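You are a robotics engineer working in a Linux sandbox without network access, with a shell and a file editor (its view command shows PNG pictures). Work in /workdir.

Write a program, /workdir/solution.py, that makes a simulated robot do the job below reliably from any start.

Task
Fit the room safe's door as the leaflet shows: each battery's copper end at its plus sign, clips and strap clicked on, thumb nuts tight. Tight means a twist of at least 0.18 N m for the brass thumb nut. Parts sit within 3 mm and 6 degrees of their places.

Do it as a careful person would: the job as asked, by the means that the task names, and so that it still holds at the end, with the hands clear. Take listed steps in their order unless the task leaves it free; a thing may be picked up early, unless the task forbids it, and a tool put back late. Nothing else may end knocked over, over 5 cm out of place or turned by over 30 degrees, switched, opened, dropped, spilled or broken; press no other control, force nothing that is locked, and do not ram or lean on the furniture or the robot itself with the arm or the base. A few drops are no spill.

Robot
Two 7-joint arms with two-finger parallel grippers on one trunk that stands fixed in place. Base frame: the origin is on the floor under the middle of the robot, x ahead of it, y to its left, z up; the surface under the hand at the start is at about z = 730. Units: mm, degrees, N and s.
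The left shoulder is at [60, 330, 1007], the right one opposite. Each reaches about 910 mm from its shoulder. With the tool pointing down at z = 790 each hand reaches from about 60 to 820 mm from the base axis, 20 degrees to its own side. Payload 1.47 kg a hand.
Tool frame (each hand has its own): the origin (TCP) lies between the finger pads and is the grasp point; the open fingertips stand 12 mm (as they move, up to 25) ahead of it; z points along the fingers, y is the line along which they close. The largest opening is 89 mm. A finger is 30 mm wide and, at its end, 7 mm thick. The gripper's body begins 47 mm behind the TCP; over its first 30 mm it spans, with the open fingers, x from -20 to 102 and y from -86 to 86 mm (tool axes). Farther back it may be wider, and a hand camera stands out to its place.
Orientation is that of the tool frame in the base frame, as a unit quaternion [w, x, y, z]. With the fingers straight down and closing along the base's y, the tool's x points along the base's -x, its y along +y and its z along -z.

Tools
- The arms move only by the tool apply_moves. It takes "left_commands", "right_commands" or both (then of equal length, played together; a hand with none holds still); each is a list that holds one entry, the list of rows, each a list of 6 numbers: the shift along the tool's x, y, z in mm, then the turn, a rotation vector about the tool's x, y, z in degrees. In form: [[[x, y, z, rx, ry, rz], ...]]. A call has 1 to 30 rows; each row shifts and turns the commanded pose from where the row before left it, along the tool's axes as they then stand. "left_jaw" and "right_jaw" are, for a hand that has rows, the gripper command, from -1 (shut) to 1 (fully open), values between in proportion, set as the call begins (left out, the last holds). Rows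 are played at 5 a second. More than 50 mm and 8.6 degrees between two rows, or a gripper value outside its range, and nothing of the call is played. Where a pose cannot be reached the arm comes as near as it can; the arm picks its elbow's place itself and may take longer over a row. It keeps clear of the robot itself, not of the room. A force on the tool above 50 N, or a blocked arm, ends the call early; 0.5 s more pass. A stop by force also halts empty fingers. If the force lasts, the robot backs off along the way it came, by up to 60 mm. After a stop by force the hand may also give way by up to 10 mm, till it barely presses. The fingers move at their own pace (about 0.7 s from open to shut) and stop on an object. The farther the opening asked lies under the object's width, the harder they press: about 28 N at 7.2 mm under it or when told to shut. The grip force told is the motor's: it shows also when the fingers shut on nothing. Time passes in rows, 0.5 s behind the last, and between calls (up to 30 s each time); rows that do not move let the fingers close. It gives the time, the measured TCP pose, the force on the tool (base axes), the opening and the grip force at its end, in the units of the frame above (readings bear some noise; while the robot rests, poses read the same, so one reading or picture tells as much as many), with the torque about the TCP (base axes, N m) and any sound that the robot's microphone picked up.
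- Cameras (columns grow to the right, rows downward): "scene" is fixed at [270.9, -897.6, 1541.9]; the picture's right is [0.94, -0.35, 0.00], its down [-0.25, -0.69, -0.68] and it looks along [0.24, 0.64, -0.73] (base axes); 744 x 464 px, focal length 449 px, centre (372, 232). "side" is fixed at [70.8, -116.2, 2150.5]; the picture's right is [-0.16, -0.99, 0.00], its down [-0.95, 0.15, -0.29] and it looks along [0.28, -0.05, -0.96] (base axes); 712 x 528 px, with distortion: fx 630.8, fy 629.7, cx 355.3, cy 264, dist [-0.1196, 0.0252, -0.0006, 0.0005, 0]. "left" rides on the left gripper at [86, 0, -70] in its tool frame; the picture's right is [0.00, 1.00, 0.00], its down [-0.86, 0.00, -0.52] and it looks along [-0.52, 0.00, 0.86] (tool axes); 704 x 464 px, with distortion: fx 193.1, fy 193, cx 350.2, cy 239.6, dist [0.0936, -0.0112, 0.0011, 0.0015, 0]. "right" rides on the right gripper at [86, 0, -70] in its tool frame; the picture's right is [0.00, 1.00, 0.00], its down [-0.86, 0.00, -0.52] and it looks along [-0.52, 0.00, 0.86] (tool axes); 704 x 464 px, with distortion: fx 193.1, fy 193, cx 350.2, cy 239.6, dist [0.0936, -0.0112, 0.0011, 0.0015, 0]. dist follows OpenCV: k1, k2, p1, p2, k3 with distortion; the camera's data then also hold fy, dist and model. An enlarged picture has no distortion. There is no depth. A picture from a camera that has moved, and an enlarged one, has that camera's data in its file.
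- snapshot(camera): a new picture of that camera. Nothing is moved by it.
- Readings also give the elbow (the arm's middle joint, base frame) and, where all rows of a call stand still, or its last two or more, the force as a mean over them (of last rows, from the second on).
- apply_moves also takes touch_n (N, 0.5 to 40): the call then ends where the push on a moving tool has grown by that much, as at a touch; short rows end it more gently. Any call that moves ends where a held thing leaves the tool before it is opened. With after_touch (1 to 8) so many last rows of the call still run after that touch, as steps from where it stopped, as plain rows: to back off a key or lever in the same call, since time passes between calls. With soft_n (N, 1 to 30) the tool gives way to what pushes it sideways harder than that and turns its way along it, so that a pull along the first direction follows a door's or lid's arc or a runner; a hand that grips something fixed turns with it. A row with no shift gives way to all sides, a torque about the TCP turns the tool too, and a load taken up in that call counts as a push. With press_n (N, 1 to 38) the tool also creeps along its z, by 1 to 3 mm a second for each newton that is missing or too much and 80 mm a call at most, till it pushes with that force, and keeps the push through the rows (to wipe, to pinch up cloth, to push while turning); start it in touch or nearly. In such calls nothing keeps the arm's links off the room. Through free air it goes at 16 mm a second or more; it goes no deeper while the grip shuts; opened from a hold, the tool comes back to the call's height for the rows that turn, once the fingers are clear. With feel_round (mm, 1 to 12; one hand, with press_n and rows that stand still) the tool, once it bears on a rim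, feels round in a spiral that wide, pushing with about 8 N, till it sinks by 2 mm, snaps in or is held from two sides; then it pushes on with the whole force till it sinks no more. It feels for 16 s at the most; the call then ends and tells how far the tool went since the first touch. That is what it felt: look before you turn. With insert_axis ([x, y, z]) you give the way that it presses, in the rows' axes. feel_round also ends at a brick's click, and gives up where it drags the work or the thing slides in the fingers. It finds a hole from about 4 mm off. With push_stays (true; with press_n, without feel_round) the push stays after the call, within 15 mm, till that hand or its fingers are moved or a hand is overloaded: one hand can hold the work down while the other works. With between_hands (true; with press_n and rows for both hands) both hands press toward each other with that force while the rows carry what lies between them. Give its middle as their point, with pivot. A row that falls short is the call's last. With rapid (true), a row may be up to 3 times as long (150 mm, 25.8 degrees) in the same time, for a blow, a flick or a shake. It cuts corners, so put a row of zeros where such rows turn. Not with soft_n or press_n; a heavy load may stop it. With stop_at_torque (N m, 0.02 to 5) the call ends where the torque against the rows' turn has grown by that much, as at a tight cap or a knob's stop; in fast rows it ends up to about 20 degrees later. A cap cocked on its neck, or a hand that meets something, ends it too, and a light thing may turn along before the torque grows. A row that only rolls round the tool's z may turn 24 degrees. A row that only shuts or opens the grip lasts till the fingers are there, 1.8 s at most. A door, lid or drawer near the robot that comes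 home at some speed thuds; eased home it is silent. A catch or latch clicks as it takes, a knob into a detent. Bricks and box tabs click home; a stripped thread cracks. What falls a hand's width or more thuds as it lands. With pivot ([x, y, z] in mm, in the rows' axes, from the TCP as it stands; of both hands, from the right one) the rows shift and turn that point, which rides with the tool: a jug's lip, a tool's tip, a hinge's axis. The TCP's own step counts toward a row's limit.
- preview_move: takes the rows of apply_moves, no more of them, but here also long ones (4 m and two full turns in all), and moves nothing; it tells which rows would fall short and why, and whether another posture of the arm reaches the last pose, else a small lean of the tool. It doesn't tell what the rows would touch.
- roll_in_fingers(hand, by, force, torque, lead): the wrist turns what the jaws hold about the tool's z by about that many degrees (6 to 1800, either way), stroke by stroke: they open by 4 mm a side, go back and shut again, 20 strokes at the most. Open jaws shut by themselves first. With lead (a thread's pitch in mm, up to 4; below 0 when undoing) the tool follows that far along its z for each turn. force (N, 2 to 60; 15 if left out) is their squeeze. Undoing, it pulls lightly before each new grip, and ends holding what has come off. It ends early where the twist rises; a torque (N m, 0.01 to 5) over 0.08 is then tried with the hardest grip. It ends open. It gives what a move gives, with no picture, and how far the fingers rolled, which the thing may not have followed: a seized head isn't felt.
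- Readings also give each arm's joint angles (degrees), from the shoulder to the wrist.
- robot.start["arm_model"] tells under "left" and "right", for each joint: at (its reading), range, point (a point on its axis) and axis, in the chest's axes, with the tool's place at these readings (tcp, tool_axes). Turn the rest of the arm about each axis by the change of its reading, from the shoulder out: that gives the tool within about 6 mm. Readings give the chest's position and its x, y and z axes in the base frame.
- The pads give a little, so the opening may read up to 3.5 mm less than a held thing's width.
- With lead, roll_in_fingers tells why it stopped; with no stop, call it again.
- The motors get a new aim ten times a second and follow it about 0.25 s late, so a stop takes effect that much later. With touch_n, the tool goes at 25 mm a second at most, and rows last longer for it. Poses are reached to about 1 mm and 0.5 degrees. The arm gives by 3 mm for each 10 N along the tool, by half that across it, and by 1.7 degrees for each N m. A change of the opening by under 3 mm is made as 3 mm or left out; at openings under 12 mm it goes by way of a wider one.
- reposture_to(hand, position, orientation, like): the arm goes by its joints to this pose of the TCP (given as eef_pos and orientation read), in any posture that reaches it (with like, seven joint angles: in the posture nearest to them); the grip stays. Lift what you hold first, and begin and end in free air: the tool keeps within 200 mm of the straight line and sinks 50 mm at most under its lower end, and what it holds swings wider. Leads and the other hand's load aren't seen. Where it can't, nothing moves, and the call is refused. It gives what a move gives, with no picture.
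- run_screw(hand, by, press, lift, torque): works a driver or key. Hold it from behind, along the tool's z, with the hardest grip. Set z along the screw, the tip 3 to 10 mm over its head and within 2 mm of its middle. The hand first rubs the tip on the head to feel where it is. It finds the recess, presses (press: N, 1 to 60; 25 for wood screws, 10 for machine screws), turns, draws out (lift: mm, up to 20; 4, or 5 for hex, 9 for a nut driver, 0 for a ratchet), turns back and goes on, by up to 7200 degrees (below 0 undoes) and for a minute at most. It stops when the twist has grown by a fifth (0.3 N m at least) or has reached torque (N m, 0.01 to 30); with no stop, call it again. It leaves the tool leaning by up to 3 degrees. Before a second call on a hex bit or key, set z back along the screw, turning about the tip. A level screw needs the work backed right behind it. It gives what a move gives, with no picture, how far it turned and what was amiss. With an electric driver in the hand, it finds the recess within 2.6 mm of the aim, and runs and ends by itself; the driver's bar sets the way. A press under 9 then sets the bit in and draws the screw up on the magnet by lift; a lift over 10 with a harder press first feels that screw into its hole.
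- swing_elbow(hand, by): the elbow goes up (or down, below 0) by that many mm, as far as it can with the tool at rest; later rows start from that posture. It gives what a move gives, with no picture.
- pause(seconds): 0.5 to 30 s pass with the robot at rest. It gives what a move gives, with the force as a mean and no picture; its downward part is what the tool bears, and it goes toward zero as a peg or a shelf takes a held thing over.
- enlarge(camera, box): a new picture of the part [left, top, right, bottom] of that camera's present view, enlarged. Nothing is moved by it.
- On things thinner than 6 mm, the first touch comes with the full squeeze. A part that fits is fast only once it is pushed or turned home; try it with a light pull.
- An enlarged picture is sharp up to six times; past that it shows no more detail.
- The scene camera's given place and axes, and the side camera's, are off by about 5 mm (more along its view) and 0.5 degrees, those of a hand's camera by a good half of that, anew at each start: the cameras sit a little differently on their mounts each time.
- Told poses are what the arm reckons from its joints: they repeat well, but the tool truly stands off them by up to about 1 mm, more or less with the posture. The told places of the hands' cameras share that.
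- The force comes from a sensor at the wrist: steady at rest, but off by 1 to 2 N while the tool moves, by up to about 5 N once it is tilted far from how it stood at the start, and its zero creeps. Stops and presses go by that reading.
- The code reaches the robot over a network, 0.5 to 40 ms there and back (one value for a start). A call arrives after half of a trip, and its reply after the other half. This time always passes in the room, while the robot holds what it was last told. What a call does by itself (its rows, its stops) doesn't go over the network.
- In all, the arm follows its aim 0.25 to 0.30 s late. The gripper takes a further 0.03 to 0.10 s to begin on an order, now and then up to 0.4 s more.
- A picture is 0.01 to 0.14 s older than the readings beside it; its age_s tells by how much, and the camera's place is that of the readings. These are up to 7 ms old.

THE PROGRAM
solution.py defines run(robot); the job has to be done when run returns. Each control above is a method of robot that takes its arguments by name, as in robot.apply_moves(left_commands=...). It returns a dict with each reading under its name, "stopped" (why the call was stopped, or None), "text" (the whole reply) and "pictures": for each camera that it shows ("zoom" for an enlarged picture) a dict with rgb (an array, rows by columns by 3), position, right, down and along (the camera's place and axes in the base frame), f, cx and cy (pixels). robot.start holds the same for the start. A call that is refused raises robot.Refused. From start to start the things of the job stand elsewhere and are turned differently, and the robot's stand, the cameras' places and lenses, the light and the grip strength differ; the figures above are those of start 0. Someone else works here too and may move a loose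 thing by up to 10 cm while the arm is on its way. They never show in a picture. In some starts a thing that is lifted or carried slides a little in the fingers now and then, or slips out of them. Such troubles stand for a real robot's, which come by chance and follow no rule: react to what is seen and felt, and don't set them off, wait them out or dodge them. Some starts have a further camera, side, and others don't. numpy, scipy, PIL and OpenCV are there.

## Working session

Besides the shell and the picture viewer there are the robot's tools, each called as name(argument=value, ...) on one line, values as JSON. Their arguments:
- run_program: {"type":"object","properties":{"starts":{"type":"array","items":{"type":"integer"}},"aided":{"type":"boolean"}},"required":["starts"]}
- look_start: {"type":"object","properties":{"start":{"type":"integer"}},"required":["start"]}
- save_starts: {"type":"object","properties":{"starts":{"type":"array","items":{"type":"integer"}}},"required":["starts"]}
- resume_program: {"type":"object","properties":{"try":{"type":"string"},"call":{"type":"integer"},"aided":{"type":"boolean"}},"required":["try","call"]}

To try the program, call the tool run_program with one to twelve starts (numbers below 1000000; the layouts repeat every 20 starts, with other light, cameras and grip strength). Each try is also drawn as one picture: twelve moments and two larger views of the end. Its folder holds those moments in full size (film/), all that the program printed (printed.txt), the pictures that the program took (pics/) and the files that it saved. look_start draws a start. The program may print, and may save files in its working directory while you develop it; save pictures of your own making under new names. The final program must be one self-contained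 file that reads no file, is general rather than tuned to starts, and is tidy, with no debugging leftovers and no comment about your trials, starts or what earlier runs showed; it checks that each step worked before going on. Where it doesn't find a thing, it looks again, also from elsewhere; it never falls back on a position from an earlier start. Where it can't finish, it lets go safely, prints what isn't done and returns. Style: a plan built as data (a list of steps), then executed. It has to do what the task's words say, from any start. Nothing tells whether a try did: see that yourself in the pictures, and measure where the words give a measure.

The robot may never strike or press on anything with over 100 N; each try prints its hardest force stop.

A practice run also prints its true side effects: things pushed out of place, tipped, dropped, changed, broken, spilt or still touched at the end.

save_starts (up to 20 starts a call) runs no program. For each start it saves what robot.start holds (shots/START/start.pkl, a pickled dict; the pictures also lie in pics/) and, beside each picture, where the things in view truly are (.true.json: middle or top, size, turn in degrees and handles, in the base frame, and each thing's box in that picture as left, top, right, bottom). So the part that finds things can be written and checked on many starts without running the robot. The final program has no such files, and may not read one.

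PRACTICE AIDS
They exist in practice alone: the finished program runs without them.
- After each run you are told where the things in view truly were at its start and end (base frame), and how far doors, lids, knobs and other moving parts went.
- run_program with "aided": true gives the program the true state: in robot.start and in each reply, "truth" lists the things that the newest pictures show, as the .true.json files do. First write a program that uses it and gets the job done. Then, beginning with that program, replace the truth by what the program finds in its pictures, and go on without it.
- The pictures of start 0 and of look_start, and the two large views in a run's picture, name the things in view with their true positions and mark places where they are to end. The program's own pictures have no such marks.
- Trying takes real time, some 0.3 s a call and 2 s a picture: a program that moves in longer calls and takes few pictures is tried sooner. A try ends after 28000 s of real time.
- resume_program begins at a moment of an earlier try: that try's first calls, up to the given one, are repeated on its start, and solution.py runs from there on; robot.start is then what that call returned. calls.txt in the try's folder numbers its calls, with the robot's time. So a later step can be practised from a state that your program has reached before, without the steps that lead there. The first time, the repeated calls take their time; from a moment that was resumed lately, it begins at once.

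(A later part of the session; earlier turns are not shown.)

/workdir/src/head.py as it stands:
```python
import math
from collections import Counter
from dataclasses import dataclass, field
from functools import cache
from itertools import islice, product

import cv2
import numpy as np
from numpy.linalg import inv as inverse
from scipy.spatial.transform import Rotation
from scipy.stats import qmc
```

```bash
cd /workdir && cat src/d_vision.py src/e_arm.py
```

```text
# ---------------------------------------------------------------- seeing

SCATTER = qmc.Halton(6, scramble=False).random(700) * 2 - 1


def sample(image, pixels):
    """Bilinear samples of an image at an array of (column, row) places."""
    grid = np.asarray(pixels, np.float32).reshape(len(pixels), -1, 2)
    values = cv2.remap(image, grid, None, cv2.INTER_LINEAR, borderMode=cv2.BORDER_CONSTANT)
    return values.reshape(np.shape(pixels)[:-1] + image.shape[2:])


def edge_tensor(rgb, blur):
    """Per pixel: the squared relative colour slope along x, across and along y."""
    smooth = cv2.GaussianBlur(rgb.astype(np.float32), (0, 0), blur)
    level = cv2.GaussianBlur(smooth, (0, 0), 3 * blur + 2) + 25
    dx, dy = (cv2.Scharr(smooth, -1, *d, scale=1 / 32) / level for d in ((1, 0), (0, 1)))
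    return np.dstack([(dx * dx).mean(2), (dx * dy).mean(2), (dy * dy).mean(2)])


def slope_across(tensor, nx, ny):
    """The slope of edges whose normal is about (nx, ny); other edges count nothing."""
    across = tensor[..., 0] * nx * nx + 2 * tensor[..., 1] * nx * ny + tensor[..., 2] * ny * ny
    return np.sqrt(np.maximum(3 * across - 2 * (tensor[..., 0] + tensor[..., 2]), 0))


class Picture:
    """A picture without distortion, and the camera that took it."""

    def __init__(self, data, mount=np.eye(4), screens=()):
        self.rgb = data["rgb"]
        self.focal = data["f"]
        self.centre = np.array([data["cx"], data["cy"]]) - 0.5
        self.told = pose(data["position"])
        self.told[:3, :3] = Rotation.from_matrix(
            np.c_[data["right"], data["down"], data["along"]]).as_matrix()
        self.camera = self.told @ mount
        self.tool = self.told @ inverse(CAMERA_IN_TOOL)
        self.screens = [(shape, self.tool) for shape in screens]
        self.tensor = edge_tensor(self.rgb, 0.9)
        slope = np.sqrt(self.tensor[::4, ::4, 0] + self.tensor[::4, ::4, 2])
        self.grain = float(np.percentile(slope, 45))

    def project(self, points):
        local = carry(inverse(self.camera), points)
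        return local[..., :2] / np.maximum(local[..., 2:], 1.0) * self.focal + self.centre

    def pixel_at(self, points):
        """The size of a pixel at these points, in mm."""
        return float(np.mean((points - self.camera[:3, 3]) @ self.camera[:3, 2])) / self.focal

    def on_table(self, pixel):
        ray = self.camera[:3, :3] @ np.r_[(pixel - self.centre) / self.focal, 1]
        return self.camera[:3, 3] + ray * (self.camera[2, 3] - TABLE) / max(-ray[2], 0.1)

    def inside(self, pixels, border=3):
        limit = np.array(self.rgb.shape[1::-1]) - border
        return ((pixels > border) & (pixels < limit)).all(-1)

    def screened(self, points, others=()):
        """Which points are out of the picture, or behind the hand or other things."""
        hidden = ~self.inside(self.project(points))
        for shape, frame in [*self.screens, *others]:
            back = inverse(frame)
            hidden[~hidden] = shape.hides(carry(back, points[~hidden]),
                                          carry(back, self.camera[:3, 3]), 0.7)
        return hidden

    def contour(self, shape, frame, others=()):
        """A shape's visible edge samples in the base frame: point, tangent, weight."""
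        eye = carry(inverse(frame), self.camera[:3, 3])
        points, tangent, weight = shape.contour(eye)
        world = carry(frame, points)
        keep = ~self.screened(world, others)
        keep[keep] = ~shape.hides(points[keep] + unit(eye - points[keep]) * 1.5, eye, -0.1)
        return world[keep], tangent[keep] @ frame[:3, :3].T, weight[keep]

    def edges_near(self, points, tangent, reach):
        """Edges within reach mm to either side of contour samples.

        Gives each sample's sideways direction in space, the edges' offsets along it in mm and
        their strengths from 0 to 1.
        """
        sideways = unit(np.cross(tangent, points - self.camera[:3, 3]))
        pixels = self.project(points)
        along = unit(self.project(points + tangent * 0.1) - pixels)
        normal = along[:, ::-1] * [1, -1]
        scale = ((self.project(points + sideways * 0.1) - pixels) * normal).sum(1) * 10
        half = int(np.clip(reach * np.median(np.abs(scale)), 4, 60))
        steps = np.arange(-half, half + 1.0)
        places = pixels[:, None] + steps[:, None] * normal[:, None]
        tensor = sum(sample(self.tensor, places + k * along[:, None]) for k in (-1.5, 0, 1.5)) / 3
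        slope = slope_across(tensor, normal[:, :1], normal[:, 1:])
        left, middle, right = slope[:, :-2], slope[:, 1:-1], slope[:, 2:]
        peak = (middle > left) & (middle >= right)
        exact = steps[1:-1] + 0.5 * (right - left) / np.maximum(2 * middle - left - right, 1e-9)
        excess = np.maximum(middle - self.grain, 0) * peak
        strength = excess ** 2 / (excess ** 2 + (0.012 + self.grain) ** 2)
        best = np.argsort(-strength, axis=1)[:, :6]
        return (sideways, np.take_along_axis(exact, best, 1) / scale[:, None],
                np.take_along_axis(strength, best, 1))


def likeliest(offsets, strength, spread):
    """For each sample, the edge most likely to be its own: offset and trust."""
    trust = strength * np.exp(-0.5 * np.minimum((offsets / spread) ** 2, 50))
    best = trust.argmax(1)[:, None]
    return np.take_along_axis(offsets, best, 1)[:, 0], np.take_along_axis(trust, best, 1)[:, 0]


def twist_rows(points, sideways, frame):
    """How a small shift (mm) and turn (degrees) in a frame's axes move points sideways."""
    moment = np.cross(points - frame[:3, 3], sideways) * math.pi / 180
    return np.hstack([sideways @ frame[:3, :3], moment @ frame[:3, :3]])


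@dataclass(eq=False)
class Thing:
    """A thing of some kind at a pose, and how well the pictures showed it there (0 to 1)."""
    kind: Kind
    frame: np.ndarray
    score: float = 0.0

    @property
    def solid(self):
        return self.kind.shape, self.frame


class Evidence:
    """The edges that pictures show near a shape's contour, linear in a twist about a pivot."""

    def __init__(self, shape, frame, pivot, pictures, others, reach):
        rows, offsets, strengths, weights, pixels = [], [], [], [], []
        for picture in pictures:
            points, tangent, weight = picture.contour(shape, frame, others)
            if len(points) < 8:
                continue
            pixel = picture.pixel_at(points)
            sideways, offset, strength = picture.edges_near(points, tangent, reach + 3 * pixel)
            rows.append(twist_rows(points, sideways, pivot))
            offsets.append(offset), strengths.append(strength), weights.append(weight)
            pixels.append(np.full(len(points), pixel))
        self.found = bool(rows)
        if rows:
            self.rows, self.offsets, self.strengths, self.pixel, weight = map(
                np.concatenate, (rows, offsets, strengths, pixels, weights))
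            self.weight = weight / weight.sum()

    def scores(self, twists, spread, most=250):
        """For each twist, the share of the contour that then lies on edges."""
        some = slice(None, None, 1 + len(self.rows) // most)
        moved = (twists @ self.rows[some].T).astype(np.float32)
        width = np.maximum(self.pixel[some], spread).astype(np.float32)
        best = np.zeros_like(moved)
        for offset, strength in zip(self.offsets[some].T, self.strengths[some].T):
            np.maximum(best, strength * np.exp(-0.5 * ((offset - moved) / width) ** 2), out=best)
        return best @ self.weight[some] / self.weight[some].sum()

    def settle(self, twist, spreads, leeway, gone):
        """The best twist near this one. The prior draws the twist toward -gone."""
        prior = 1 / np.maximum(leeway / 2, 1e-3) ** 2
        for spread in spreads:
            width = np.maximum(self.pixel, spread)[:, None]
            miss, trust = likeliest(self.offsets - (self.rows @ twist)[:, None], self.strengths, width)
            weight = trust * self.weight / (0.03 + 0.1 * width[:, 0]) ** 2
            normal = self.rows.T @ (self.rows * weight[:, None]) + np.diag(prior)
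            twist = twist + np.linalg.solve(normal, self.rows.T @ (weight * miss) - prior * (gone + twist))
        return twist


def fit(shape, frame, pictures, leeway, others=(), pivot=None):
    """Move a pose till the shape's contour lies on the pictures' edges; returns it and a score.

    The leeway tells how far it may be off along and about the axes of the pivot (its own frame
    if there is none). Others are solids that may hide the shape.
    """
    pivot = frame if pivot is None else pivot
    leeway, held = np.array(leeway, float), inverse(pivot) @ frame
    size = np.linalg.norm(carry(held, shape.edges[:, :3]), axis=1).max()
    reach = math.hypot(leeway[:3].max(), math.radians(leeway[3:].max()) * size)
    evidence = Evidence(shape, frame, pivot, pictures, others, reach)
    if not evidence.found:
        return frame, 0.0
    tries, spread = np.vstack([np.zeros(6), SCATTER * leeway]), reach / 8
    leaders = tries[np.argsort(-evidence.scores(tries, spread))[:8]]
    settled = np.array([evidence.settle(twist, spread * np.array([1, 0.7, 0.5, 0.3, 0.2, 0]), leeway, 0)
                        for twist in leaders])
    merit = evidence.scores(settled, 0.15) - 0.01 * ((settled / np.maximum(leeway, 1e-3)) ** 2).sum(1)
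    gone = settled[merit.argmax()]
    for spread in (max(0.4, reach / 12), 0.25, 0.15):
        there = pivot @ pose(gone[:3], gone[3:])
        evidence = Evidence(shape, there @ held, there, pictures, others, 2 * spread)
        if not evidence.found:
            return frame, 0.0
        twist = evidence.settle(np.zeros(6), [spread] * 4, leeway, gone)
        gone = gone + twist
    return pivot @ pose(gone[:3], gone[3:]) @ held, float(evidence.scores(twist[None], 0.25, 9999)[0])


# Ranges of redness, blueness and lightness against the table, as logarithms of ratios.
PAINTS = {
    "ground": ((-0.04, 0.04), (-0.07, 0.03), (-0.5, 0.15)),
    "wood": ((0.1, 0.3), (-0.35, -0.1), (-0.6, 0.0)),
    "slate": ((-0.16, -0.03), (0.12, 0.35), (-1.3, -0.3)),
    "steel": ((-0.1, 0.0), (0.05, 0.18), (-1.0, 0.7)),
    "white": ((-0.05, 0.02), (0.05, 0.16), (-0.1, 0.4)),
    "ivory": ((-0.03, 0.02), (0.02, 0.07), (0.05, 0.4)),
    "brass": ((0.0, 0.22), (-0.75, -0.25), (-0.8, 0.5)),
    "copper": ((0.2, 0.6), (-1.1, -0.25), (-1.4, 0.1)),
    "red": ((0.6, 1.2), (-0.25, 0.05), (-1.3, -0.3)),
    "blue": ((-0.8, -0.2), (0.35, 0.9), (-1.3, -0.2)),
    "teal": ((-1.4, -0.3), (0.03, 0.25), (-1.0, 0.0)),
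    "green": ((-0.9, -0.15), (-0.3, 0.05), (-1.2, -0.1)),
    "black": ((-0.15, 0.05), (0.0, 0.3), (-2.5, -0.5)),
}


def tint(rgb):
    """Each pixel's redness, blueness and lightness against the table near it."""
    red, green, blue = cv2.split(np.log(cv2.GaussianBlur(rgb.astype(np.float32), (0, 0), 1) + 8))
    colour = np.dstack([red - green, blue - green, green])
    small = cv2.resize(colour, None, fx=1 / 8, fy=1 / 8, interpolation=cv2.INTER_AREA)
    # The table is the yellowest of the large surfaces.
    low, high = np.percentile(small[..., 1], (8, 22))
    table = np.median(small[(small[..., 1] >= low) & (small[..., 1] <= high)], axis=0)
    weight = np.exp(-(((small - table) / (0.05, 0.04, 0.45)) ** 2).sum(2))
    ground = table + (cv2.GaussianBlur((small - table) * weight[..., None], (0, 0), 4)
                      / (cv2.GaussianBlur(weight, (0, 0), 4)[..., None] + 0.02))
    return colour - cv2.resize(ground, colour.shape[1::-1]).astype(np.float32)


def likeness(tints, paint):
    """How well tints go with a paint, from 0 to 1."""
    low, high = np.array(PAINTS[paint], np.float32).T
    beyond = np.maximum(np.maximum(low - tints, tints - high), 0) / (0.25 * (high - low) + 0.005)
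    return np.exp(-0.5 * (beyond ** 2).sum(-1))


class Overhead:
    """A picture laid flat on level planes, to search it for things of known shape."""

    def __init__(self, picture, cell, others=()):
        self.picture, self.cell, self.others = picture, cell, others
        size = np.array(picture.rgb.shape[1::-1])
        corners = np.array([picture.on_table(pixel) for pixel in rectangle(size / 2, size)])
        low = np.maximum(corners.min(0), picture.camera[:3, 3] - 550)[:2]
        high = np.minimum(corners.max(0), picture.camera[:3, 3] + 550)[:2]
        self.grid = np.dstack(np.meshgrid(*(np.arange(a, b, cell) for a, b in zip(low, high))))
        blur = 0.4 * cell / picture.pixel_at(picture.on_table(size / 2))
        self.smooth = cv2.GaussianBlur(picture.rgb, (0, 0), max(blur, 0.5))
        self.tint = tint(picture.rgb)
        self.border = 75
        self.plane, self.layer = cache(self.plane), cache(self.layer)

    def plane(self, level):
        """At one height: the edges, the tints and what is out of view."""
        points = np.dstack([self.grid, np.full(self.grid.shape[:2], TABLE + level)])
        pixels, coarse = self.picture.project(points), points[::3, ::3]
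        hidden = self.picture.screened(coarse.reshape(-1, 3), self.others).reshape(coarse.shape[:2])
        hidden = cv2.dilate(cv2.resize(hidden.astype(np.uint8), points.shape[1::-1]), None) > 0
        return edge_tensor(sample(self.smooth, pixels), 0.5), sample(self.tint, pixels), hidden

    def layer(self, level, feature):
        """How well a paint, or an edge whose normal has some heading, shows at one height."""
        tensor, tints, hidden = self.plane(level)
        if feature in PAINTS:
            strength = likeness(tints, feature)
        else:
            slope = slope_across(tensor, *bearing(feature)[:2]) ** 2
            strength = slope / (slope + 0.03 ** 2)
        strength = (cv2.blur(strength, (3, 3)) + cv2.dilate(strength, None)) / 2
        strength[hidden] = 0.2
        return np.pad((strength * 250).astype(np.uint16), self.border, constant_values=50)

    def mean(self, points, features):
        """The mean showing of features at points, with the points' origin in each cell."""
        rows, columns = self.grid.shape[:2]
        total = np.zeros((rows, columns), np.uint16)
        cells = np.round(points / self.cell / (1, 1, 2)).astype(int) + (self.border, self.border, 0)
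        for (x, y, z), feature in zip(cells.tolist(), features):
            total += self.layer(z * 2 * self.cell, feature)[y:y + rows, x:x + columns]
        return total * np.float32(1 / 250 / len(points))

    def search(self, kind, rest, count, yaws=None):
        """The likeliest poses of a thing that lies on the table in some resting pose."""
        points, tangent = kind.rough.top_view(rest, 70)
        normals = np.degrees(np.arctan2(tangent[:, 1], tangent[:, 0])) + 90
        step = math.degrees(2 * self.cell / np.linalg.norm(points[:, :2], axis=1).max())
        best, best_yaw = np.zeros(self.grid.shape[:2], np.float32), np.zeros(self.grid.shape[:2])
        for yaw in np.arange(*(yaws or (0, kind.period if kind.period > 90 else step)), step):
            turned = flat(0, 0, 0, yaw)
            merit = self.mean(carry(turned, points), np.round((normals + yaw) / 22.5) % 8 * 22.5) ** 2
            for paint, spots in kind.shape.paints:
                merit *= 0.2 + 0.8 * self.mean(carry(turned @ rest, spots), [paint] * len(spots))
            best_yaw[merit > best] = yaw
            np.maximum(best, merit, out=best)
        found = []
        for _ in range(count):
            _, merit, _, (x, y) = cv2.minMaxLoc(best)
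            found.append(Thing(kind, flat(*self.grid[y, x], TABLE, best_yaw[y, x]) @ rest, merit))
            cv2.circle(best, (x, y), 4, 0, -1)
        return found

    def colours(self, thing):
        """How well a thing's paints show, and the table or the rack round it."""
        shape, frame = thing.solid
        eye, merit = carry(inverse(frame), self.picture.camera[:3, 3]), 1.0
        hull = carry(frame, shape.hull)
        outward = np.array([bearing(angle) for angle in range(0, 360, 15)])
        round_it = hull[(hull @ outward.T).argmax(0)] + outward * 12
        round_it[:, 2] = TABLE
        for paints, spots in [(("ground", "wood"), round_it)] + [((p,), carry(frame, s)) for p, s in shape.paints]:
            local = carry(inverse(frame), spots)
            shown = ~self.picture.screened(spots, self.others) & ~shape.hides(local + unit(eye - local) * 6, eye, 0)
            if shown.any():
                tints = sample(self.tint, self.picture.project(spots[shown]))
                merit *= min(1.0, 0.2 + np.max([likeness(tints, p) for p in paints], axis=0).mean())
            else:
                merit *= 0.5
        return merit

    def recognise(self, kind, rest=np.eye(4), count=6, yaws=None):
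        """Search for a kind of thing; gives what may be one, each fitted and scored."""
        found, picture = [], self.picture
        for thing in self.search(kind, rest, count, yaws):
            if thing.score < 0.1:
                break
            leeway = (2 * self.cell, 2 * self.cell, 1, 0.3, 0.3, 10 / self.cell if kind.period > 90 else 0)
            thing.frame, score = fit(kind.rough, thing.frame, [picture], leeway, self.others,
                                     thing.frame @ inverse(rest))
            shown = ~picture.screened(carry(thing.frame, kind.rough.edges[:, :3]), self.others)
            thing.score = score * self.colours(thing) * min(1.0, 0.3 + shown.mean())
            found.append(thing)
        return found


# ---------------------------------------------------------------- arms

class Trouble(Exception):
    """A step went otherwise than planned."""


def lens_pose(eye, yaw, pitch):
    """The tool pose whose camera, at eye, has its clear view pitched so far from straight down."""
    tool = hand_pose((0, 0, 0), yaw, lean_toward(yaw, pitch + 12))
    return shifted(tool, np.array(eye) - carry(tool, CAMERA_IN_TOOL[:3, 3]))


class Arm:
    """One arm with its gripper and its camera."""

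    CLEAR_VIEW = (174, 50, 526, 282)

    def __init__(self, robot, name):
        self.robot, self.name = robot, name
        self.reading = robot.start
        chest = pose(robot.start["chest position"])
        chest[:3, :3] = np.array(robot.start["chest axes"]).T
        self.chain = Chain(robot.start["arm_model"][name], chest)
        self.lens = robot.start["pictures"][name]
        self.mount = np.eye(4)
        self.aim = self.measured()
        outward = np.sign(self.chain.shoulder[1])
        self.berth = hand_pose(self.chain.shoulder + (300, 150 * outward, 70), 25 * outward)
        self.load, self.held = None, None
        self.heard = ""

    def read(self, key):
        return self.reading[f"{self.name}_{key}"]

    def measured(self):
        w, x, y, z = self.read("orientation")
        tool = pose(self.read("eef_pos"))
        tool[:3, :3] = Rotation.from_quat([x, y, z, w]).as_matrix()
        return tool

    def wrist_turn(self, tool):
        """How far the camera side is turned from pointing away from the shoulder."""
        return wrap(yaw_and_lean(tool)[0] - self.chain.azimuth(tool))

    def reaches(self, *tools):
        return all(abs(self.wrist_turn(tool)) < 150 and self.chain.solve(tool) is not None
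                   for tool in tools)

    def call(self, control, **arguments):
        """Use a control that moves the arm; returns why it stopped early, or None."""
        self.reading = getattr(self.robot, control)(**arguments)
        self.heard += self.reading["text"]
        if self.reading["stopped"]:
            self.aim = self.measured()
        return self.reading["stopped"]

    def between(self, start, goal, step=48.0):
        """Poses along a straight way, turning the way that the wrist's range allows."""
        (yaw, lean), last_lean = yaw_and_lean(start), yaw_and_lean(goal)[1]
        twist = (wrap(self.chain.azimuth(goal) - self.chain.azimuth(start))
                 + self.wrist_turn(goal) - self.wrist_turn(start))
        count = math.ceil(max(np.linalg.norm(goal[:3, 3] - start[:3, 3]) / step,
                              math.hypot(twist, np.linalg.norm(last_lean - lean)) / 8.2, 1))
        return [hand_pose(start[:3, 3] * (1 - t) + goal[:3, 3] * t, yaw + twist * t,
                          lean * (1 - t) + last_lean * t) for t in np.arange(1, count + 1) / count]

    def move(self, *goals, step=48.0, width=None, **options):
        """Go through poses in straight lines; returns why the arm stopped short, or None."""
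        rows = []
        for goal in goals:
            for there in self.between(self.aim, goal, step):
                change = inverse(self.aim) @ there
                rows.append([*change[:3, 3].tolist(), *turn_of(change).tolist()])
                self.aim = there
        if width is not None:
            options[f"{self.name}_jaw"] = float(np.clip(width / 44.5 - 1, -1, 1))
        for first in range(0, len(rows), 30):
            if self.call("apply_moves", **{f"{self.name}_commands": [rows[first:first + 30]]}, **options):
                return self.reading["stopped"]
        return None

    def go(self, *goals, **options):
        """Move through free air, and make sure of having got there."""
        stopped = self.move(*goals, **options)
        miss = inverse(self.aim) @ self.measured()
        if stopped or np.linalg.norm(miss[:3, 3]) > 5 or np.linalg.norm(turn_of(miss)) > 3:
            self.aim = self.measured()
            raise Trouble(f"the {self.name} arm fell short ({stopped or 'out of reach'})")

    def set_width(self, width):
        self.move(self.aim, width=width)

    def reposture(self, goal):
        """Go to a pose in free air by the joints, with the elbow up."""
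        x, y, z, w = Rotation.from_matrix(goal[:3, :3]).as_quat().tolist()
        self.aim = goal
        self.call("reposture_to", hand=self.name, position=goal[:3, 3].tolist(),
                  orientation=[w, x, y, z], like=self.chain.solve(goal).tolist())

    def look(self, box=CLEAR_VIEW):
        data = self.robot.enlarge(camera=self.name, box=[int(side) for side in box])
        return Picture(data["pictures"]["zoom"], self.mount, [fingers(round(self.read("width")))])

    def look_at(self, points, margin):
        """An enlarged picture of some points and of so many mm round them."""
        lens, local = self.lens, carry(inverse(self.measured() @ CAMERA_IN_TOOL @ self.mount), points)
        matrix = np.array([[lens["f"], 0, lens["cx"]], [0, lens["fy"], lens["cy"]], [0, 0, 1]])
        local[:, 2] = np.maximum(local[:, 2], np.linalg.norm(local[:, :2], axis=1) / 1.7)
        pixels = cv2.projectPoints(local, np.zeros(3), np.zeros(3), matrix, np.array(lens["dist"]))[0][:, 0]
        pad, size = margin * lens["f"] / local[:, 2].mean(), np.array(lens["rgb"].shape[1::-1])
        low, high = pixels.min(0) - pad, pixels.max(0) + pad
        half = size * np.clip(((high - low) / size).max(), 1 / 5, 1) / 2
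        middle = np.clip((low + high) / 2, half, size - half)
        return self.look([*(middle - half), *(middle + half)])

    def calibrate(self):
        """Learn how the camera sits on its mount, from where it sees its own fingers."""
        self.mount, offsets = np.eye(4), []
        for width, box in ((30, (280, 250, 420, 342)), (60, (255, 245, 445, 370))):
            self.set_width(width)
            picture = self.look(box)
            picture.screens = []
            frame, score = fit(finger_outline(self.read("width")), picture.tool, [picture],
                               (7, 7, 8, 0.3, 0.3, 0.3), pivot=picture.tool @ pose((0, 0, 15)))
            if score < 0.7:
                raise Trouble(f"the {self.name} camera doesn't show the fingers clearly")
            offset = inverse(frame) @ picture.tool
            offsets.append(np.r_[offset[:3, 3], turn_of(offset)])
        mean = np.mean(offsets, axis=0)
        self.mount = inverse(CAMERA_IN_TOOL) @ pose(mean[:3], mean[3:]) @ CAMERA_IN_TOOL
```

```bash
cd /workdir && cat src/f_bench.py src/g_holds.py x_dev.py dev.py
```

```text
# ---------------------------------------------------------------- the table

ON_TABLE = (5, 5, 0.6, 0.3, 0.3, 5)


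def footprint(thing):
    return cv2.convexHull(carry(thing.frame, thing.kind.shape.hull)[:, :2].astype(np.float32))


def overlap(first, second):
    """Whether the core of either thing lies in the other's footprint."""
    def enters(thing, outline):
        rim = carry(thing.frame, thing.kind.shape.hull)[::5, :2]
        core = 0.6 * rim + 0.4 * rim.mean(0)
        return np.mean([cv2.pointPolygonTest(outline, p, False) > 0 for p in core.tolist()]) > 0.2

    return enters(first, footprint(second)) or enters(second, footprint(first))


class Bench:
    """What is known of the things on the table."""

    def __init__(self, wanted):
        self.wanted = wanted
        self.door = self.leaflet = self.rack = None
        self.loose, self.fitted = [], []
        self.ground = np.zeros((0, 1, 2), np.float32)

    def fixtures(self):
        return [thing for thing in (self.door, self.leaflet, self.rack) if thing]

    def solids(self, but=None):
        return [thing.solid for thing in self.fixtures() + self.loose + self.fitted if thing is not but]

    def near(self, frame, radius, but=None):
        """The solids that may matter within a radius of a pose."""
        return [(shape, there) for shape, there in self.solids(but)
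                if apart(frame, there) < radius + np.linalg.norm(shape.hull[:, :2], axis=1).max()]

    def lacking(self):
        have = Counter(thing.kind for thing in self.loose + self.fitted)
        return self.wanted - have

    def move_door(self, frame):
        change = frame @ inverse(self.door.frame)
        for thing in [self.door] + self.fitted:
            thing.frame = change @ thing.frame

    def find_fixtures(self, pictures):
        """Find the door and the leaflet, which faces the robot."""
        doors, leaflets = [], []
        for picture in pictures:
            overhead = Overhead(picture, 4)
            doors += overhead.recognise(DOOR, count=2)
            leaflets += overhead.recognise(LEAFLET, count=3, yaws=(-40, 40))
        door, leaflet = (max(found, key=lambda thing: thing.score, default=None) for found in (doors, leaflets))
        if door and door.score > 0.4:
            if self.door:
                self.move_door(door.frame)
            self.door = self.door or door
        if leaflet and leaflet.score > 0.4:
            self.leaflet = leaflet

    def find_parts(self, pictures):
        """Add what the pictures show of the parts that are lacking, and of the rack."""
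        lacking, found = self.lacking() + Counter({RACK: self.rack is None}), []
        screens = [thing.solid for thing in (self.door, self.leaflet) if thing]
        for picture in pictures:
            overhead = Overhead(picture, 2, screens)
            for kind in lacking:
                found += [(thing, picture) for thing in overhead.recognise(kind)]
        for thing, picture in sorted(found, key=lambda pair: (pair[0].kind is not RACK, -pair[0].score)):
            if thing.score < 0.3 or lacking[thing.kind] < 1:
                continue
            under = [other for other in self.fixtures() + self.loose if overlap(thing, other)]
            if under == [self.rack] and thing.kind is BATTERY:
                sight = picture.camera[:3, 3] - thing.frame[:3, 3]
                thing.frame = shifted(thing.frame, sight * (TABLE + 6 - thing.frame[2, 3]) / sight[2])
            elif under:
                continue
            lacking[thing.kind] -= 1
            if thing.kind is RACK:
                self.rack = thing
            else:
                self.loose.append(thing)
            self.ground = cv2.convexHull(np.vstack([self.ground, footprint(thing)]))

    def free_spots(self, radius):
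        """Places on the table, among the things seen there, with that much room round them."""
        outlines = [footprint(thing) for thing in self.fixtures() + self.loose]
        low, high = self.ground.min(0)[0], self.ground.max(0)[0]
        return [(x, y) for x in np.arange(low[0], high[0], 20.0) for y in np.arange(low[1], high[1], 20.0)
                if cv2.pointPolygonTest(self.ground, (x, y), True) > 0.2 * radius
                and all(cv2.pointPolygonTest(outline, (x, y), True) < -radius for outline in outlines)]


# ---------------------------------------------------------------- choosing holds and ways

CRUISE = 60.0  # The hand and its load travel this high over the table.
RELEASE = 4.5  # The fingers open by this much to let go.


@dataclass(eq=False)
class Hold:
    """A way to hold a part: the tool's pose in the part's frame, and the opening."""
    tool: np.ndarray
    width: float
    cost: float


@cache
def holds(kind, lean=0):
    """All holds of a kind, with the tool leant by so much about the line on which it closes."""
    found = []
    for rank, grip in enumerate(kind.grips):
        yaws = range(0, 360, 30) if grip.across is None else (grip.across - 90, grip.across + 90)
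        for (level, height), yaw in product(enumerate(grip.tips), yaws):
            tool = hand_pose((0, 0, 0), yaw, lean_toward(yaw, lean))
            touch = carry(tool, (-8 * np.sign(lean), 0, fingertip(grip.width)))
            goal = np.array([*grip.at, height + 5 * abs(math.sin(math.radians(lean)))])
            found.append(Hold(shifted(tool, goal - touch), grip.width, 6 * rank + 3 * level + abs(lean) / 2))
    return found


def alike(kind, frame):
    """The poses in which a thing looks as it does in this one."""
    period = kind.period or 30
    return [frame @ flat(0, 0, 0, turns * period) for turns in range(round(360 / period))]


def raised(frame, height):
    return shifted(frame, UP * height)


class Planner:
    """Chooses how to hold parts and which ways to go, clear of what is on the table."""

    def __init__(self, bench):
        self.bench = bench

    def has_room(self, arm, tool, width, play, gap, but=None):
        """Whether an arm can bring its fingers to a pose, opened by play beyond a width."""
        return (abs(arm.wrist_turn(tool)) < 140
                and clearance([(fingers(width, play), tool)], self.bench.near(tool, 80, but)) > gap
                and self.clears_leaflet(tool, width + play, 6)
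                and arm.reaches(tool, raised(tool, CRUISE)))

    def clears_leaflet(self, tool, width, gap, load=()):
        leaflet = [self.bench.leaflet.solid]
        return (clearance([(HAND_BODY, tool)], leaflet) > gap + 4
                and clearance([(fingers(round(width)), tool), *load], leaflet) > gap - 4)

    def play_to_take(self, arm, part, hold, frame=None):
        """How far beyond the part's width the fingers can open to take it; 0 if they can't."""
        tool = (part.frame if frame is None else frame) @ hold.tool
        for play, gap in ((14, 2.5), (9, 1.0), (5, 0.7)):
            if self.has_room(arm, tool, hold.width, play, gap, part):
                return play
        return 0

    def direct(self, arm, part, seat, frame=None):
        """The best hold that takes a part from where it lies to its seat: (hold, seat), or None."""
        frame = part.frame if frame is None else frame
        options = []
        for hold, there in product(holds(part.kind), alike(part.kind, seat)):
            first, last = arm.wrist_turn(frame @ hold.tool), arm.wrist_turn(there @ hold.tool)
            inward = (there @ hold.tool)[:3, 0] @ unit(self.bench.door.frame[:3, 3] - there[:3, 3])
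            options.append((hold.cost + (abs(first) + abs(last) + abs(last - first)) / 120 - inward, hold, there))
        play, best = cache(lambda hold: self.play_to_take(arm, part, hold, frame)), None
        for cost, hold, there in sorted(options, key=lambda option: option[0]):
            if best and cost > best[0]:
                break
            if play(hold) and self.has_room(arm, there @ hold.tool, hold.width, RELEASE, 0.3, part):
                cost += (14 - play(hold)) / 3
                best = best if best and best[0] < cost else (cost, hold, there)
        return best and best[1:]

    def ferry(self, arms, fitter, part, seat):
        """A way to bring a part where the fitting arm can take it: (arm, hold, pose), or None."""
        options = [(hold.cost + abs(arm.wrist_turn(part.frame @ hold.tool)) / 60 + 2 * (arm is not fitter), arm, hold)
                   for arm in arms for lean in (0, 12, -12, 22, -22, 32, -32) for hold in holds(part.kind, lean)]
        takes = ((arm, hold) for _, arm, hold in sorted(options, key=lambda option: option[0])
                 if self.play_to_take(arm, part, hold))
        for arm, hold in islice(takes, 6):
            for frame in islice(self.places(arm, part, hold.tool, hold.width, fitter), 25):
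                if self.direct(fitter, part, seat, frame):
                    return arm, hold, frame
        return None

    def places(self, arm, part, tool, width, fitter):
        """Free places for a held part, near ones first. The tool's pose is given in its frame."""
        size = np.linalg.norm(part.kind.shape.hull[:, :2], axis=1).max()
        options = []
        for (x, y), swing in product(self.bench.free_spots(min(size + 15, 35)), range(-135, 181, 45)):
            frame = flat(x, y, TABLE, heading(part.frame[:3, 0]) + swing)
            stretch = np.linalg.norm(frame[:2, 3] - fitter.chain.shoulder[:2])
            options.append((apart(frame, part.frame) + 3 * max(stretch - 600, 0) + abs(swing) / 2, frame))
        for _, frame in sorted(options, key=lambda option: option[0]):
            if (clearance([(part.kind.shape, frame)], self.bench.near(frame, size + FAR, part)) > 14
                    and self.has_room(arm, frame @ tool, width, 14, 4, part)):
                yield frame

    def cruising(self, arm, tool):
        """A pose, raised if need be till the fingers and their load clear everything low."""
        points = [carry(tool, fingers(20).hull)]
        if arm.load:
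            points.append(carry(tool @ arm.held, arm.load.kind.shape.hull))
        return raised(tool, max(0.0, TABLE + CRUISE - np.vstack(points)[:, 2].min()))

    def route(self, arm, goal):
        """Poses that lead to a goal: up, across (round the leaflet if need be) and down."""
        first, last = self.cruising(arm, arm.aim), self.cruising(arm, goal)
        away, width = -self.bench.leaflet.frame[:3, 0], arm.read("width")

        def is_free(tool, gap):
            load = [(arm.load.kind.shape, tool @ arm.held)] if arm.load else []
            return self.clears_leaflet(tool, width, gap, load) and arm.reaches(tool)

        for gap in (15, 5):
            for out, back in sorted(product((0, 70, 150, 260), repeat=2), key=sum):
                way = [first, shifted(first, away * out), shifted(last, away * back), last]
                legs = [tool for a, b in zip(way, way[1:]) for tool in arm.between(a, b, 25)]
                if all(is_free(tool, gap) for tool in legs if min(apart(tool, first), apart(tool, last)) > 0.01
                       or not (np.allclose(tool, first) or np.allclose(tool, last))):
                    way = [arm.aim, *way, goal]
                    return [b for a, b in zip(way, way[1:]) if not np.allclose(a, b, atol=1e-3)] or [goal]
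        raise Trouble("there is no free way")
import pickle, traceback, time
LOG=[]; NPIC=[0]
def note(*w): print(*w)
def record(tag,picture,kind,frame):
    LOG.append(dict(tag=tag,n=picture.n,kind=kind.name,frame=frame.copy(),camera=picture.camera,width=picture.w))
    pickle.dump(LOG,open('log.pkl','wb'))
_look=Arm.look
def look(self,box=Arm.CLEAR_VIEW):
    data=self.robot.enlarge(camera=self.name, box=[int(side) for side in box])["pictures"]["zoom"]
    p=Picture(data, self.mount, [fingers(round(self.read("width")))]); NPIC[0]+=1; p.n=NPIC[0]; p.w=self.read('width')
    d={k:v for k,v in data.items() if k!='rgb'}; d.update(mount=self.mount,width=p.w,hand=self.name,aim=self.aim,jpg=cv2.imencode('.png',data['rgb'])[1]); pickle.dump(d,open(f'p{p.n}.pkl','wb'))
    return p
Arm.look=look
def run(robot):
    np.set_printoptions(precision=2,suppress=True,linewidth=200)
    f=Fitter(robot,PLAN); f.survey(); f.read_plus_signs()
    for i,s in enumerate(PLAN):
        for attempt in range(2):
            print('STEP',i,s.kind.name,f.arm.reading['time'],NPIC[0])
            try: f.carry_out(s); break
            except Exception as e:
                print('FAILED',repr(e),traceback.format_exc()[-600:])
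                for a in f.arms.values():
                    a.load=None; a.aim=a.measured()
                    if a.aim[2,3]<900:
                        a.set_width(a.read('width')+8); a.move(raised(a.aim,80))
                        a.move(shifted(raised(a.aim,100),(-50,0,0)))
                f.bench.loose=[]
                try: f.survey()
                except Exception as e: print('SURVEY FAILED',repr(e)); return
    print('\n'*1500)
import glob,pickle,sys,os
_src=open('/workdir/src/head.py').read()+''.join(open(f).read() for f in sorted(glob.glob('/workdir/src/[a-z]_*.py')))
exec(compile(_src,'/workdir/solution.py','exec'))
np.set_printoptions(precision=2,suppress=True,linewidth=170)
def ld(f): return pickle.load(open(f if f.endswith('.pkl') else f+'.pkl','rb'))
def ortho(pic,frame,xr,yr,z,s=4,grid=10):
    xs=np.arange(xr[0],xr[1],1/s); ys=np.arange(yr[1],yr[0],-1/s)
    X,Y=np.meshgrid(xs,ys); P=carry(frame,np.dstack([X,Y,X*0+z]))
    im=sample(pic.rgb,pic.project(P))[:,:,::-1].copy()
    im=(255*(im/255.)**0.7).astype(np.uint8); o=im.copy()
    for x in range(-(-xr[0]//grid)*grid,xr[1],grid):
        u=int((x-xr[0])*s); cv2.line(o,(u,0),(u,im.shape[0]),(0,255,255) if x%50 else (0,0,255),1)
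    for y in range(-(-yr[0]//grid)*grid,yr[1],grid):
        v=int((yr[1]-y)*s); cv2.line(o,(0,v),(im.shape[1],v),(0,255,255) if y%50 else (0,0,255),1)
    im=cv2.addWeighted(im,.75,o,.25,0)
    for x in range(-(-xr[0]//grid)*grid,xr[1],grid): cv2.putText(im,str(x),(int((x-xr[0])*s)-8,10),0,.33,(255,255,255),1)
    for y in range(-(-yr[0]//grid)*grid,yr[1],grid): cv2.putText(im,str(y),(0,int((yr[1]-y)*s)+3),0,.33,(255,255,255),1)
    return im
def overlay(pic,items,k=1,gamma=.7,im=None):
    if im is None: im=cv2.resize((255*(pic.rgb[:,:,::-1]/255.)**gamma).astype(np.uint8),None,fx=k,fy=k,interpolation=cv2.INTER_CUBIC)
    for i,it in enumerate(items):
        P,T,W=pic.contour(it[0],it[1],it[2] if len(it)>2 else ())
        for u,v in (pic.project(P)+.5)*k-.5: cv2.circle(im,(int(u*16),int(v*16)),12,[(0,0,255),(255,0,255),(0,255,0),(255,255,0)][i%4],-1,cv2.LINE_AA,4)
    return im
def tile(ims,cols,out='/workdir/tmp/m.png',labels=None):
    H=max(i.shape[0] for i in ims); W=max(i.shape[1] for i in ims); rows=-(-len(ims)//cols)
    M=np.zeros((rows*H,cols*W,3),np.uint8)
    for k,im in enumerate(ims):
        M[k//cols*H:k//cols*H+im.shape[0],k%cols*W:k%cols*W+im.shape[1]]=im
        if labels: cv2.putText(M,str(labels[k]),(k%cols*W+3,k//cols*H+14),0,.45,(0,255,255),1)
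    cv2.imwrite(out,M)
KN={k.name:k for k in list(globals().values()) if isinstance(k,Kind)}
def getpic(run,n,screens=True):
    d=ld(f'{run}/p{n}.pkl'); d['rgb']=cv2.imdecode(d['jpg'],-1)
    if d.get('bgr'): d['rgb']=d['rgb'][:,:,::-1].copy()
    p=Picture(d,d['mount'],[fingers(round(d['width']))] if screens else []); p.w=d['width']; p.n=n; return p
def show(run,sel,cols=2,k=1,raw=False):
    L=ld(f'{run}/log.pkl'); ims=[]; lab=[]
    for i in sel:
        e=L[i]; p=getpic(run,e['n']); im=overlay(p,[] if raw else [(KN[e['kind']].shape,e['frame'])]); ims.append(cv2.resize(im,None,fx=k,fy=k,interpolation=cv2.INTER_AREA)); lab.append(f"{i} {e['tag']} {e['kind']} p{e['n']}")
    tile(ims,cols,labels=lab)
```

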